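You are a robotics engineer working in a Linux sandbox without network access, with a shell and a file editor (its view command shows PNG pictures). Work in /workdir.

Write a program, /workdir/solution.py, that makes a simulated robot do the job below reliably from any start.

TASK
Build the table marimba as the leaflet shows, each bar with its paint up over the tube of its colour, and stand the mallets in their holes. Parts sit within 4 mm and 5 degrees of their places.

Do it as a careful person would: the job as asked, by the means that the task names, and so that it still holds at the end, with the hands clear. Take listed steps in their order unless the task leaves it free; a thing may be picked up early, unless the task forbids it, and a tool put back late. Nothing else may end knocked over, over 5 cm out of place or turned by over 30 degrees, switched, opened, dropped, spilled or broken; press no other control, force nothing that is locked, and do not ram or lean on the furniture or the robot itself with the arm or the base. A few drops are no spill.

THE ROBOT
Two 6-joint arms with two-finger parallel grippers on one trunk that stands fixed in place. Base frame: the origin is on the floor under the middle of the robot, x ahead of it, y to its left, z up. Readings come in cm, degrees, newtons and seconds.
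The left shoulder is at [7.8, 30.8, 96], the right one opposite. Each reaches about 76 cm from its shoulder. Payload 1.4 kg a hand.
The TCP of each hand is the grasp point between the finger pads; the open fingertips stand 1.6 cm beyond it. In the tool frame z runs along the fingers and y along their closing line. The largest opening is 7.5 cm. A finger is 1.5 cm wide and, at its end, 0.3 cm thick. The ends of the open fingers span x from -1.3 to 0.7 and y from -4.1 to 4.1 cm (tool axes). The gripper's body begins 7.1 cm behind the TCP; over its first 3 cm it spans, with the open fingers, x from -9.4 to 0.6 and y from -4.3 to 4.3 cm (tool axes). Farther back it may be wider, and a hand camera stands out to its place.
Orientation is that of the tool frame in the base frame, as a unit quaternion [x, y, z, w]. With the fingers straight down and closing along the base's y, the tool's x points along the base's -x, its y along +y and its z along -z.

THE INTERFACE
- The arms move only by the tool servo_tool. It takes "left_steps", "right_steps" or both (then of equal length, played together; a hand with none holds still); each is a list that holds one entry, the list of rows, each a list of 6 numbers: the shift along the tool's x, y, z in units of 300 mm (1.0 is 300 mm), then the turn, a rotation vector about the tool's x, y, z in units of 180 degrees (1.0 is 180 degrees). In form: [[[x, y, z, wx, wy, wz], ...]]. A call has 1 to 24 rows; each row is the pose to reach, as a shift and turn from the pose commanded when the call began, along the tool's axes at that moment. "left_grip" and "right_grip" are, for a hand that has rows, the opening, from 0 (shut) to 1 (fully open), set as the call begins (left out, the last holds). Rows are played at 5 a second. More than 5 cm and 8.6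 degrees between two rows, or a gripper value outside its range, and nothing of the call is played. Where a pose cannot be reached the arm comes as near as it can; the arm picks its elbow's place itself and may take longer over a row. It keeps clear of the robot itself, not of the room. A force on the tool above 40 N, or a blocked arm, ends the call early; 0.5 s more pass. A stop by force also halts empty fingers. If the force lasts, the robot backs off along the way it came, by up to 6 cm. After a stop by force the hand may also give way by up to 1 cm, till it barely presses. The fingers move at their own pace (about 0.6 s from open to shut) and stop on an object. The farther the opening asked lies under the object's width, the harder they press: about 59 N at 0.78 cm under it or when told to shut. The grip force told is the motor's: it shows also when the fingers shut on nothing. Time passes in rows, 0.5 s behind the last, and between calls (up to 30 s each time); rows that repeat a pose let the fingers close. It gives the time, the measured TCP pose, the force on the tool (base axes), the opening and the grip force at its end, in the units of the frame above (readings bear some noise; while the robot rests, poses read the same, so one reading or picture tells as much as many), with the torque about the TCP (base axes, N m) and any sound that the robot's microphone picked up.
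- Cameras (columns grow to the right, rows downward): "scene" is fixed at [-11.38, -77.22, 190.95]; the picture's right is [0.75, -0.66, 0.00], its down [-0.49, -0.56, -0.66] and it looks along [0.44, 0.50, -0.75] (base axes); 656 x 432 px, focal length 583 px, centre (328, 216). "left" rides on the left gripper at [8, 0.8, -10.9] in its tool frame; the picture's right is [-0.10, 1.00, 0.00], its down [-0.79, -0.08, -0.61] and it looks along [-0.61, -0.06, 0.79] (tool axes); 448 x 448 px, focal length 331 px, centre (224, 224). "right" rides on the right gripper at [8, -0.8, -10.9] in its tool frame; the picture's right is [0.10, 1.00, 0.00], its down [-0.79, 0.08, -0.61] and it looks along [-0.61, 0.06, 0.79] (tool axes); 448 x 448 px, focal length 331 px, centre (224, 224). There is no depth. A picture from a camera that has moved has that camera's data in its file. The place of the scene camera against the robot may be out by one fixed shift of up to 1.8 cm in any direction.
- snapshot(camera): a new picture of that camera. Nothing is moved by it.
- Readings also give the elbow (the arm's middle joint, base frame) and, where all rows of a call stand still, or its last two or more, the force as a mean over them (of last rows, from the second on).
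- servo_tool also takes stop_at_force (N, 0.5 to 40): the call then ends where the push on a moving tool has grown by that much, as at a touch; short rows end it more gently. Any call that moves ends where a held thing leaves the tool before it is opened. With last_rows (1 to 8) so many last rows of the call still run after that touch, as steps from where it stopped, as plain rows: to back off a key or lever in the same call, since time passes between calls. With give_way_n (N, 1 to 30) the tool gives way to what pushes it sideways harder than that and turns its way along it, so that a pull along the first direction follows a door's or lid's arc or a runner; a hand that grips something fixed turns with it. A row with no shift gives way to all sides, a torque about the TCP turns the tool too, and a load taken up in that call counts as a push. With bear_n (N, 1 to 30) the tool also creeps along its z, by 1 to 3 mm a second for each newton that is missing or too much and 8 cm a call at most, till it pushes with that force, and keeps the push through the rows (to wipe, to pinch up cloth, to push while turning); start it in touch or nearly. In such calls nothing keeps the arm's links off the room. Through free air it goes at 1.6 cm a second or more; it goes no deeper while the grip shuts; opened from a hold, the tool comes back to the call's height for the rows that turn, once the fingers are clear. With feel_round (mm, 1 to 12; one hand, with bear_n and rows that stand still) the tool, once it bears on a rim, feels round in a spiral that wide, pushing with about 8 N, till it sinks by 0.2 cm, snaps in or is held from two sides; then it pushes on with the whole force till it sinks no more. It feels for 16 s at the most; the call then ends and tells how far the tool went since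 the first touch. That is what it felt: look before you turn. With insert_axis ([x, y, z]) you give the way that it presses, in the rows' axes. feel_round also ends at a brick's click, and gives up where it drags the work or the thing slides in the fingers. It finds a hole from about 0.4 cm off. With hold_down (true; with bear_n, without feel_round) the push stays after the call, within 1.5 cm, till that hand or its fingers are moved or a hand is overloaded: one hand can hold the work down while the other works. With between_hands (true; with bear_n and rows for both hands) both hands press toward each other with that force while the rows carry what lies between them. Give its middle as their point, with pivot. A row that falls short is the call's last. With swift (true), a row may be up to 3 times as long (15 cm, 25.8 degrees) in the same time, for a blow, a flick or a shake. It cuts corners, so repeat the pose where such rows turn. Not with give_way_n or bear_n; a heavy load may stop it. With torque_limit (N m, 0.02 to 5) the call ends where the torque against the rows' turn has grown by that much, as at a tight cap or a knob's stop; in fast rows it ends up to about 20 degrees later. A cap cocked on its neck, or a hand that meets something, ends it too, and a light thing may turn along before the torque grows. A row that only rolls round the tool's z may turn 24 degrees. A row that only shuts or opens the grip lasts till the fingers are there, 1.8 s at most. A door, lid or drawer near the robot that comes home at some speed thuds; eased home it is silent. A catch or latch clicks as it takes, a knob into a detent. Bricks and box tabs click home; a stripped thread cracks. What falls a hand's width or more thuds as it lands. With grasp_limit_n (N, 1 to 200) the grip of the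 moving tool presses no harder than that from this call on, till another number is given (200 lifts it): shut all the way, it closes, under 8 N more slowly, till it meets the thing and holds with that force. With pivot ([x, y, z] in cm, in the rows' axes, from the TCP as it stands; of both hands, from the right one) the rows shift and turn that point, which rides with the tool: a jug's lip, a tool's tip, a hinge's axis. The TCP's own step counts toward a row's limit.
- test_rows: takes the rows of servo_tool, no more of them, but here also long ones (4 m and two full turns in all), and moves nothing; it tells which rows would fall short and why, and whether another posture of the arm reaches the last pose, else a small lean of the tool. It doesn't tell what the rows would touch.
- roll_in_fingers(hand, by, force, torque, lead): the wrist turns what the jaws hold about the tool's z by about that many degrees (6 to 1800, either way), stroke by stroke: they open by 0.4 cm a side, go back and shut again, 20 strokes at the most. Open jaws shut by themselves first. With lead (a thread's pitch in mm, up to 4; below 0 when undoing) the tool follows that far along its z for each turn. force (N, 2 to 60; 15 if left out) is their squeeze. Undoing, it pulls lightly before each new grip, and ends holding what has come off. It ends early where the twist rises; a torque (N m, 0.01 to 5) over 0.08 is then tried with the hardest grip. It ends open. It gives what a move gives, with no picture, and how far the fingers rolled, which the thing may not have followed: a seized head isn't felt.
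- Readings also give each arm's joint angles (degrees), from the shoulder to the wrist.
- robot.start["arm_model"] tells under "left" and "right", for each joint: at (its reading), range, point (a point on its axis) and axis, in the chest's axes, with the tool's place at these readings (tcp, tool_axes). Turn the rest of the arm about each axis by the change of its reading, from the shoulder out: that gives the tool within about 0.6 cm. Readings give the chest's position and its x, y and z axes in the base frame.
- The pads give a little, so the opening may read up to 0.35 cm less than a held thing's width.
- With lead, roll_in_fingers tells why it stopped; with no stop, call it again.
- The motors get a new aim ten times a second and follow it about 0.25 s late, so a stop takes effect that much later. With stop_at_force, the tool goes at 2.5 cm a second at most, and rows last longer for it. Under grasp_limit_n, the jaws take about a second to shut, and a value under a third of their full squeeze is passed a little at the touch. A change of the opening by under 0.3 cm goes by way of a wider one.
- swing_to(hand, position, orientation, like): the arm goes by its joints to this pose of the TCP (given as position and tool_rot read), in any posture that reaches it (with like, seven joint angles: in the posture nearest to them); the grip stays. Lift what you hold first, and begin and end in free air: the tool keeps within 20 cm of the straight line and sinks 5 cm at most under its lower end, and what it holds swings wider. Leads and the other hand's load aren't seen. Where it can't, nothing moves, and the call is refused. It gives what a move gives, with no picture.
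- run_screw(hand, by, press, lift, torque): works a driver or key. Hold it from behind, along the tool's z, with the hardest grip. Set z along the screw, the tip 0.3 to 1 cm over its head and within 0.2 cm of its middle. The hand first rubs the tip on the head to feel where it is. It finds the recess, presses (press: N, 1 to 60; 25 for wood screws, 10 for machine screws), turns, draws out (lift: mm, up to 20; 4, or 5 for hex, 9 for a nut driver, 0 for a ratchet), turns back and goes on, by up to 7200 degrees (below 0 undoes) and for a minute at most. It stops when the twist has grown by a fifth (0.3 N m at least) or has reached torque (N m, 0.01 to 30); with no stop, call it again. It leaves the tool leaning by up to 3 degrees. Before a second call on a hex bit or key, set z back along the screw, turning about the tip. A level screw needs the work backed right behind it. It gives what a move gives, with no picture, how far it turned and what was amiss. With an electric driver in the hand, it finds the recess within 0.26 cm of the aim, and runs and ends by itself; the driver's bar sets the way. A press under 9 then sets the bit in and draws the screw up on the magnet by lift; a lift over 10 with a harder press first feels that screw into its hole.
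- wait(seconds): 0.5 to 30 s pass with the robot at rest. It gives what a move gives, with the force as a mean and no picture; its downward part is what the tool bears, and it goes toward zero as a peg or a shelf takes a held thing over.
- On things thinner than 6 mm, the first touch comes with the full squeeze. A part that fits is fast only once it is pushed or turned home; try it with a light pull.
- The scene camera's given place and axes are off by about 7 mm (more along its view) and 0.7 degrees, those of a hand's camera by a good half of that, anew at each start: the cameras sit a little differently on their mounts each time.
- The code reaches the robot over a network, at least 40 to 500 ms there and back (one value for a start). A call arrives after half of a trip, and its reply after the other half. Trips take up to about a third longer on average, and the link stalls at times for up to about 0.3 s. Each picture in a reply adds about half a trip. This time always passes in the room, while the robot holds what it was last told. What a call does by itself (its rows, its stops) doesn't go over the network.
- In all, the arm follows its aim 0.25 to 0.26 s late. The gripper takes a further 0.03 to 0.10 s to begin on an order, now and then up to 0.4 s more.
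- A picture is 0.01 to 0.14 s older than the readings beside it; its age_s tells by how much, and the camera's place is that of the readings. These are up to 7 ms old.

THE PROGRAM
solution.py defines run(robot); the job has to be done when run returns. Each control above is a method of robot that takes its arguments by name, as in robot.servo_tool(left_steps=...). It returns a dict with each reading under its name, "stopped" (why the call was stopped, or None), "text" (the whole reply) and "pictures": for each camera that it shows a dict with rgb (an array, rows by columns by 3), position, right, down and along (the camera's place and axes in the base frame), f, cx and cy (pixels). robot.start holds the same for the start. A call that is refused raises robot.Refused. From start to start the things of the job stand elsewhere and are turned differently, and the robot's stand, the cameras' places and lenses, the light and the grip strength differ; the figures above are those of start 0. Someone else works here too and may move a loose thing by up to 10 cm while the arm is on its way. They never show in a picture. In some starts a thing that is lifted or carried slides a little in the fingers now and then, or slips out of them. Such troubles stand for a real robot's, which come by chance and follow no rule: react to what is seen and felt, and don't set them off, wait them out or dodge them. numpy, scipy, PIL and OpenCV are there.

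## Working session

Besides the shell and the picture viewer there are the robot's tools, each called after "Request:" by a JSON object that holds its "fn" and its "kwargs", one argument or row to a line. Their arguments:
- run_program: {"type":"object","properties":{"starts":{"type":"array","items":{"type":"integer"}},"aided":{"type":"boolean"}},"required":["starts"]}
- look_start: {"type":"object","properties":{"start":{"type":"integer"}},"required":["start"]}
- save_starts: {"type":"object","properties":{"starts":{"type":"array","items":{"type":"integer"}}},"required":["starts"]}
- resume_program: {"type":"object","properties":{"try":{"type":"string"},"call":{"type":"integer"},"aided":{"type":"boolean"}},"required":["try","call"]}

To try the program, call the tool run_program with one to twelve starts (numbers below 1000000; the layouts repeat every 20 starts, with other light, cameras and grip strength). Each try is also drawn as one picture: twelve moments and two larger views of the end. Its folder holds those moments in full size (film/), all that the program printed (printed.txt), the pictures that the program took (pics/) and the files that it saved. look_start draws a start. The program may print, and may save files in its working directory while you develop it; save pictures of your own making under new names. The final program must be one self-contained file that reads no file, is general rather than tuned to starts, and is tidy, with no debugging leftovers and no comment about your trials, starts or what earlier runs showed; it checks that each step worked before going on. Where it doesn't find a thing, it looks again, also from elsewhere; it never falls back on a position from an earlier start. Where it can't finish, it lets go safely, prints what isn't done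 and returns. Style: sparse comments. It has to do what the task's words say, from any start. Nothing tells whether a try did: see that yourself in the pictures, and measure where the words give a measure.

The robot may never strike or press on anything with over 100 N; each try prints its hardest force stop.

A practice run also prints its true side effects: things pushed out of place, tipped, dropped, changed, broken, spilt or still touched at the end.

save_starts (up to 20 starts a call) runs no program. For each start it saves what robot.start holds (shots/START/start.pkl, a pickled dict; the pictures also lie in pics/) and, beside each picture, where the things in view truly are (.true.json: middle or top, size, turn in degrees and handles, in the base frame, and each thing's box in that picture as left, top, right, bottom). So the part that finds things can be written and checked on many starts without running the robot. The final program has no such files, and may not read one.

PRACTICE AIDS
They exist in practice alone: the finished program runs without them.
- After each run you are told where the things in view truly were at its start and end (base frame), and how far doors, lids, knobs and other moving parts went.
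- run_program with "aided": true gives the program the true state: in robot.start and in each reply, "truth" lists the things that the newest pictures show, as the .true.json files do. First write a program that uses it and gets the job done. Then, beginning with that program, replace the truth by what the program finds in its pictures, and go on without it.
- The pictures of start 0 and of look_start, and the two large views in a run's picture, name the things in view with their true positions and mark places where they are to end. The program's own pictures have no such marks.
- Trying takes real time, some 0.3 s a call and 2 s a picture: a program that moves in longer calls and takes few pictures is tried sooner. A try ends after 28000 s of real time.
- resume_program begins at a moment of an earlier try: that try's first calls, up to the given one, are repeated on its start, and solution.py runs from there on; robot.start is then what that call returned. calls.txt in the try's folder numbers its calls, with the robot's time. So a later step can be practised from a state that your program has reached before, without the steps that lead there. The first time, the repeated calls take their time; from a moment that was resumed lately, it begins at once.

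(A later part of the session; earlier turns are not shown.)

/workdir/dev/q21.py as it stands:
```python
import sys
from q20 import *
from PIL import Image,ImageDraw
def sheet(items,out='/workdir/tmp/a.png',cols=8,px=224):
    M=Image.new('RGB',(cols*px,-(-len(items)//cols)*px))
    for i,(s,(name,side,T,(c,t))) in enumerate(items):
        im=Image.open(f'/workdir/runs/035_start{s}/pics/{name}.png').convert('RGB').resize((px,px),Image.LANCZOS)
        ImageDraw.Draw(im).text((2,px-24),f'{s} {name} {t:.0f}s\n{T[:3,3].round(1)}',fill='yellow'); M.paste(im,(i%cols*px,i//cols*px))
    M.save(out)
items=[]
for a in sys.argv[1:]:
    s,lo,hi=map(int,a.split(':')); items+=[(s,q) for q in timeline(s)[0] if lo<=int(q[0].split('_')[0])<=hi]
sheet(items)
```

View /workdir/tmp/b.png

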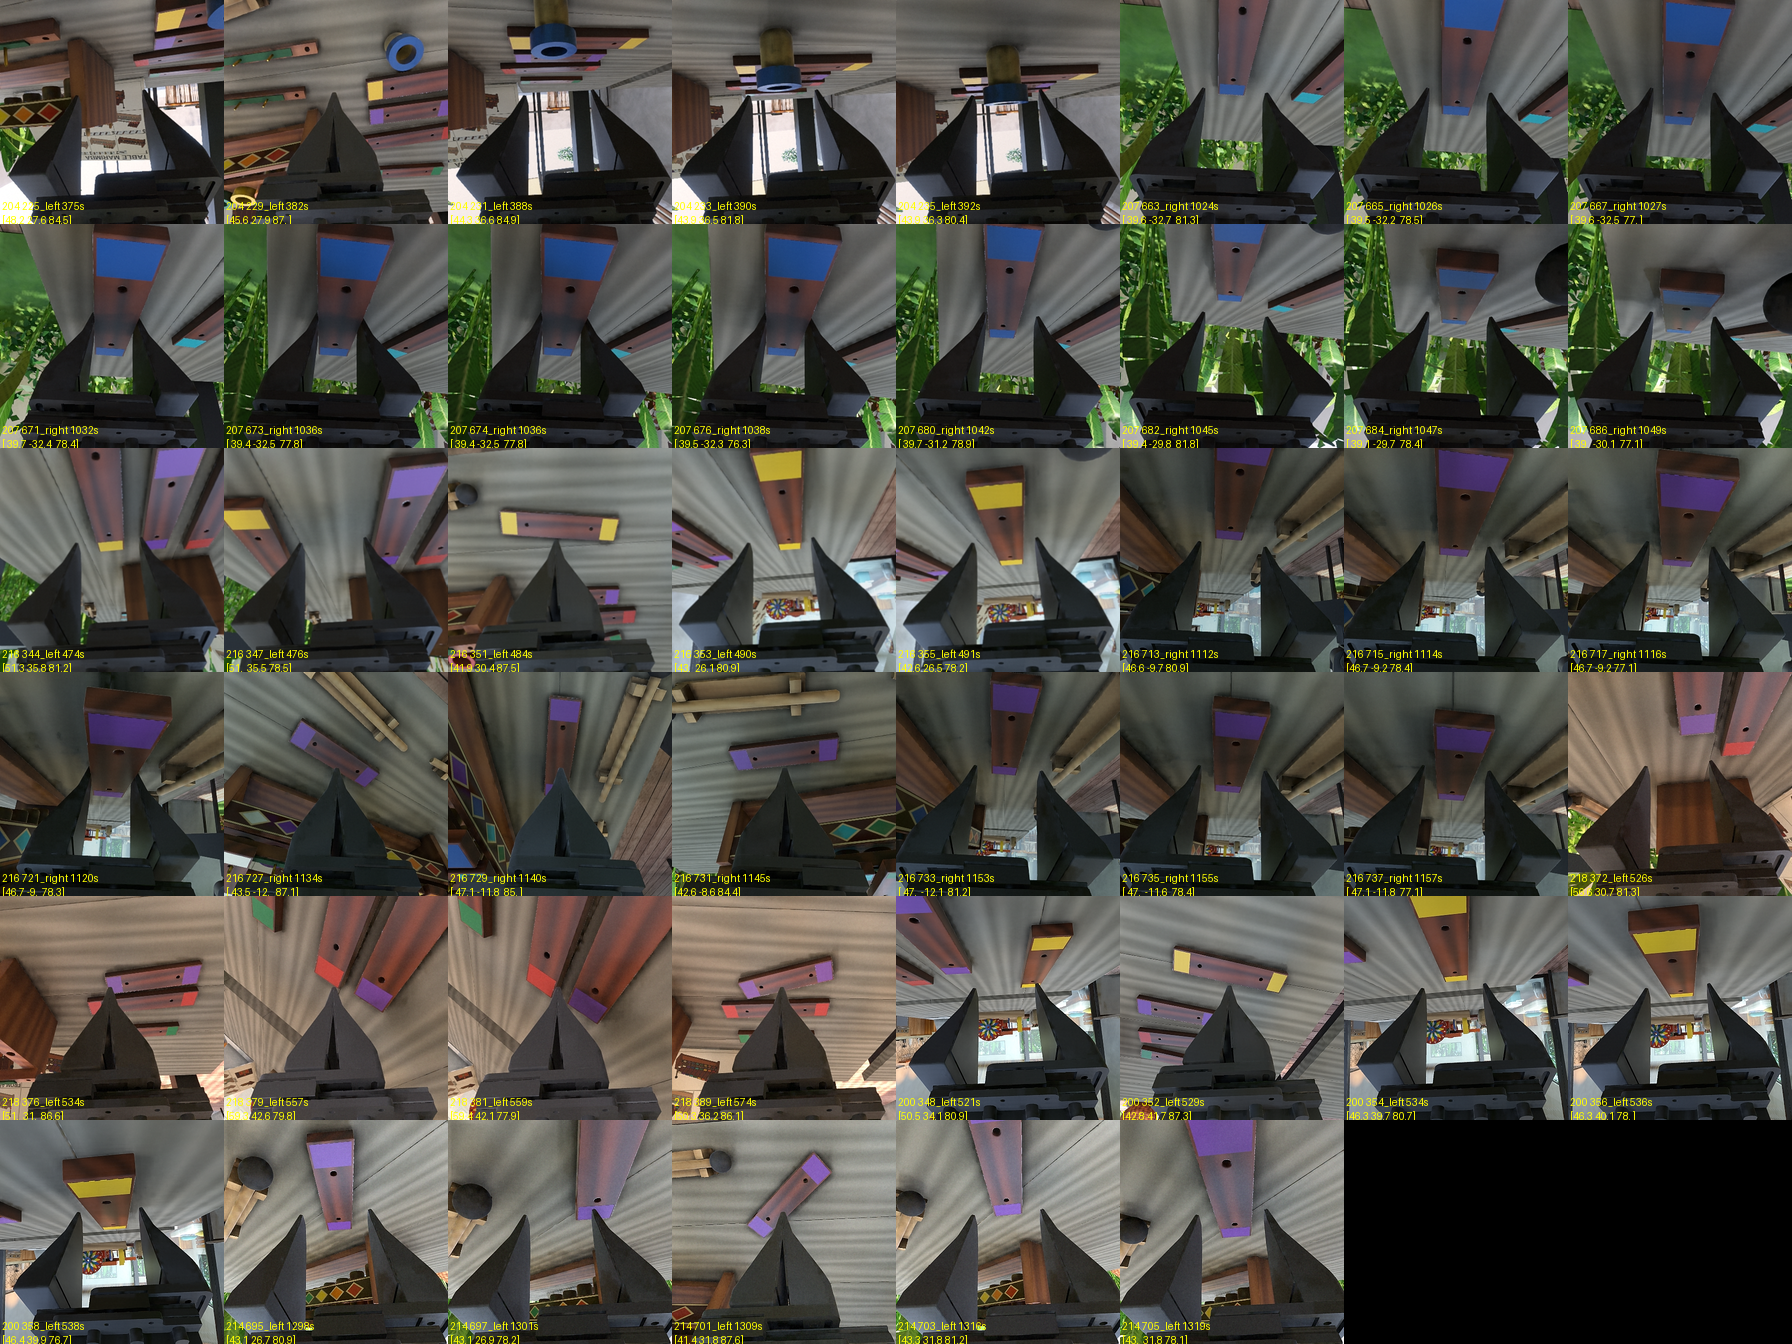

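View /workdir/tmp/a.png

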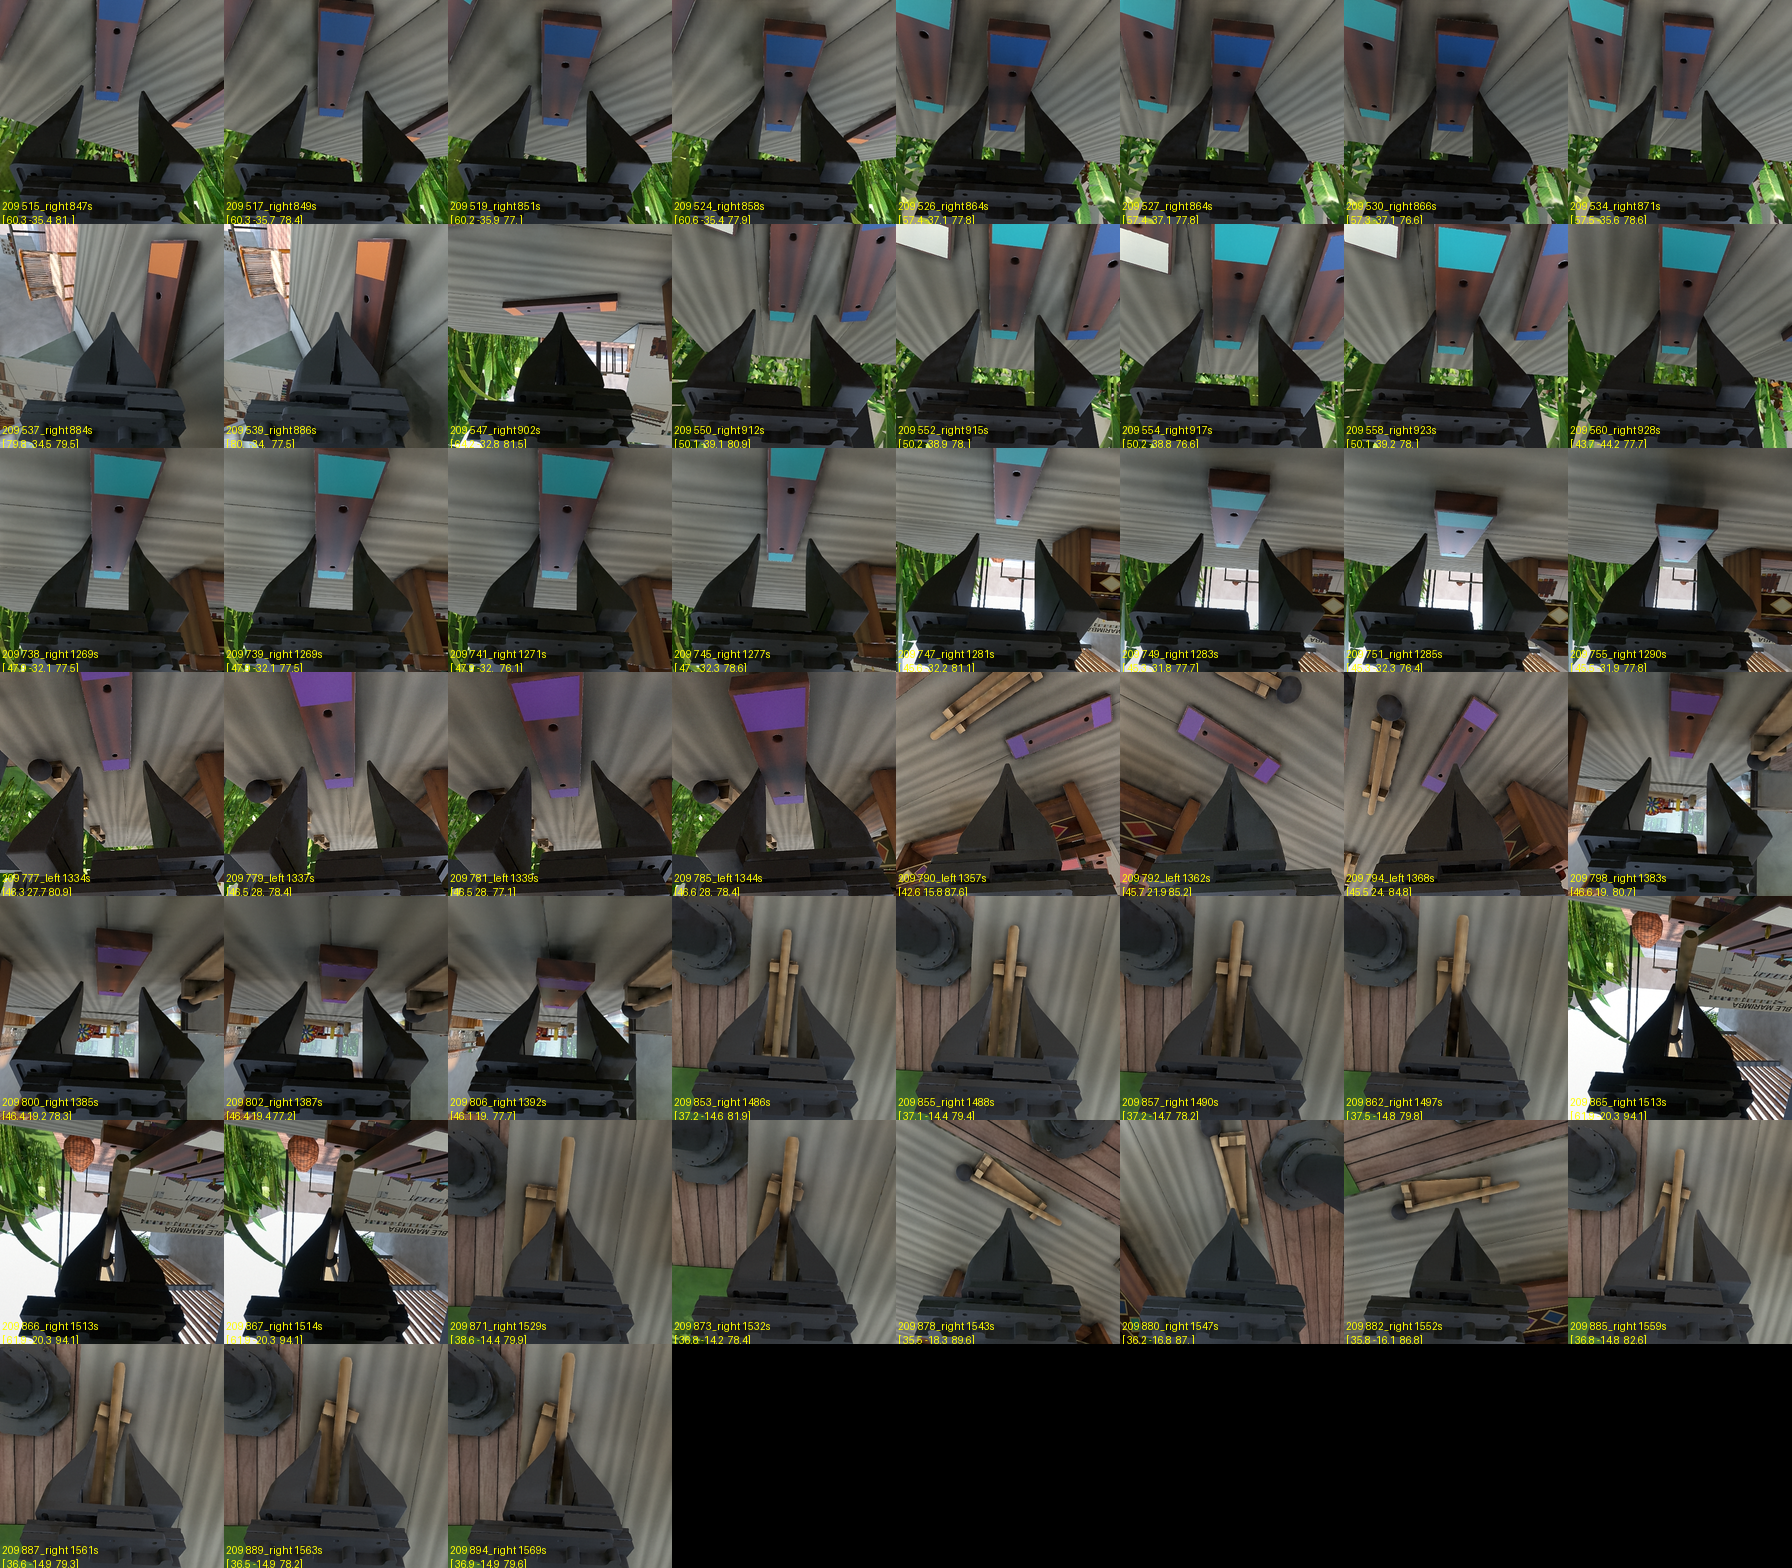

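```bash
cd /workdir/dev; python q21.py 202:505:541 202:578:600; awk '$2>730 && $2<830' ../runs/035_start202/calls.txt | awk '{printf "%s:%s%s ", $1,$2,($4=="snapshot"?"p":"")}'; echo; cmp /workdir/solution.py /workdir/runs/035_start200/solution.py && echo "solution.py is the tested file"
```

```text
468:730.7 469:732.7 470:735.5 471:735.6p 472:742.3 473:742.3p 474:743.8 475:743.9p 476:745.4 477:745.5p 478:746.9 479:748.4 480:749.9 481:753.4 482:753.4p 483:759.8 484:759.9p 485:761.4 486:761.5p 487:763.0 488:763.1p 489:764.7 490:766.1 491:767.6 492:767.7p 493:775.8 494:779.6 495:779.7p 496:780.0p 497:781.3 498:781.4p 499:783.0 500:784.4 501:785.9 502:786.0p 503:791.1 504:794.7 505:798.1 506:798.1p 507:799.7 508:799.8p 509:801.2 510:801.2p 511:802.8 512:804.2 513:805.8 514:805.9p 515:815.9 516:816.0p 517:817.6 518:817.7p 519:819.0 520:819.1p 521:820.9 522:822.1 523:822.1p 524:823.5 525:824.9 526:826.3 527:826.4p 
solution.py is the tested file
```

View /workdir/tmp/a.png

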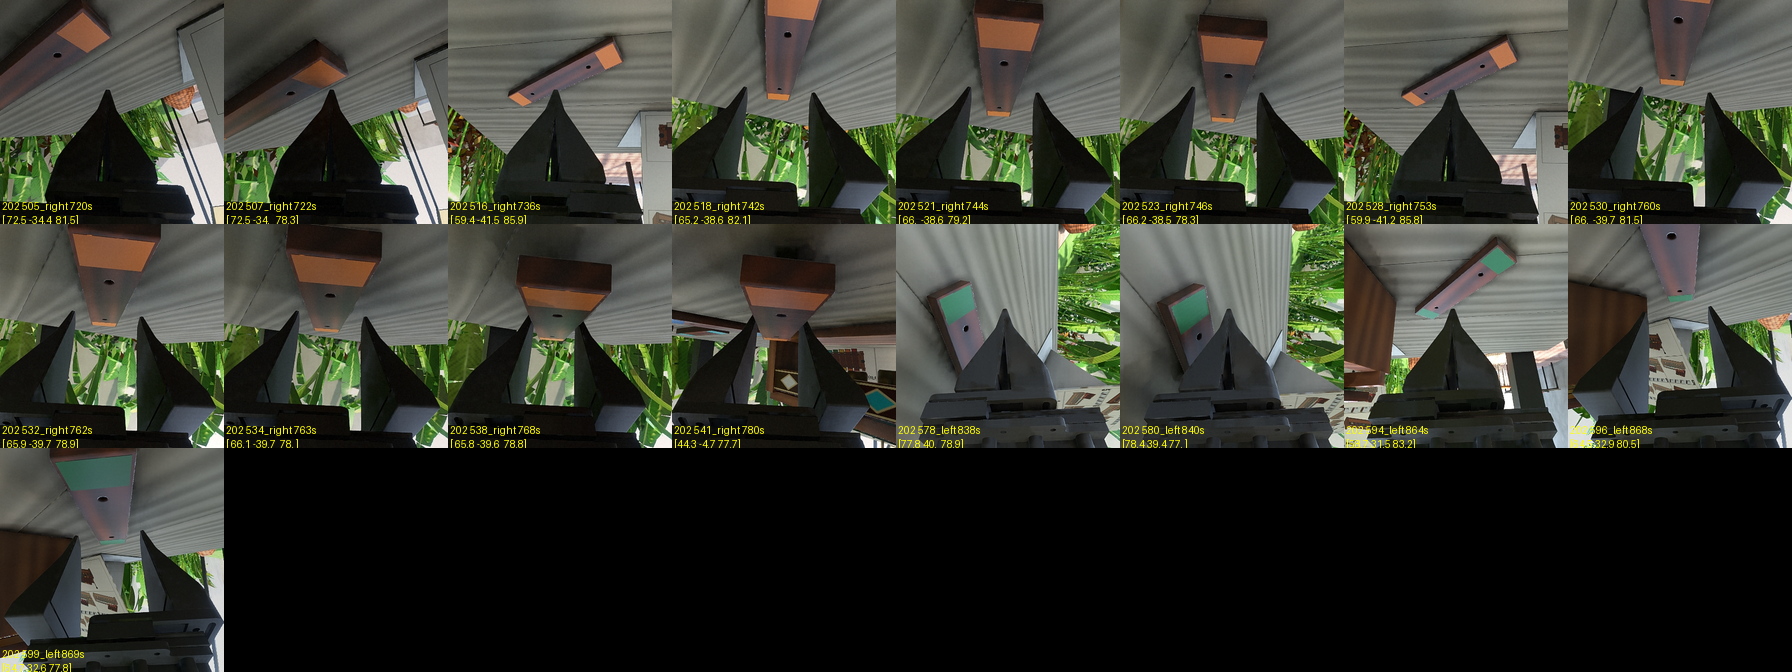

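```bash
cd /workdir; cmp solution.py runs/035_start200/solution.py && echo "solution.py is the tested file"; python -c "import solution; print(callable(solution.run))"; grep -nE "^(import|from) " solution.py; grep -cE "open\(|pickle|truth" solution.py; for d in runs/035_start*; do echo "$d: $(tail -1 $d/printed.txt)"; done
```

```text
solution.py is the tested file
True
5:import itertools
6:from collections import deque, namedtuple
7:from contextlib import suppress
8:from functools import partial
10:import cv2
11:import numpy as np
12:from scipy.spatial import ConvexHull
13:from scipy.spatial.transform import Rotation
0
runs/035_start200: The marimba is built.
runs/035_start202: The marimba is built.
runs/035_start204: The marimba is built.
runs/035_start205: The marimba is built.
runs/035_start207: The marimba is built.
runs/035_start208: The marimba is built.
runs/035_start209: The marimba is built.
runs/035_start210: The marimba is built.
runs/035_start211: The marimba is built.
runs/035_start214: The marimba is built.
runs/035_start216: The marimba is built.
runs/035_start218: The marimba is built.
```

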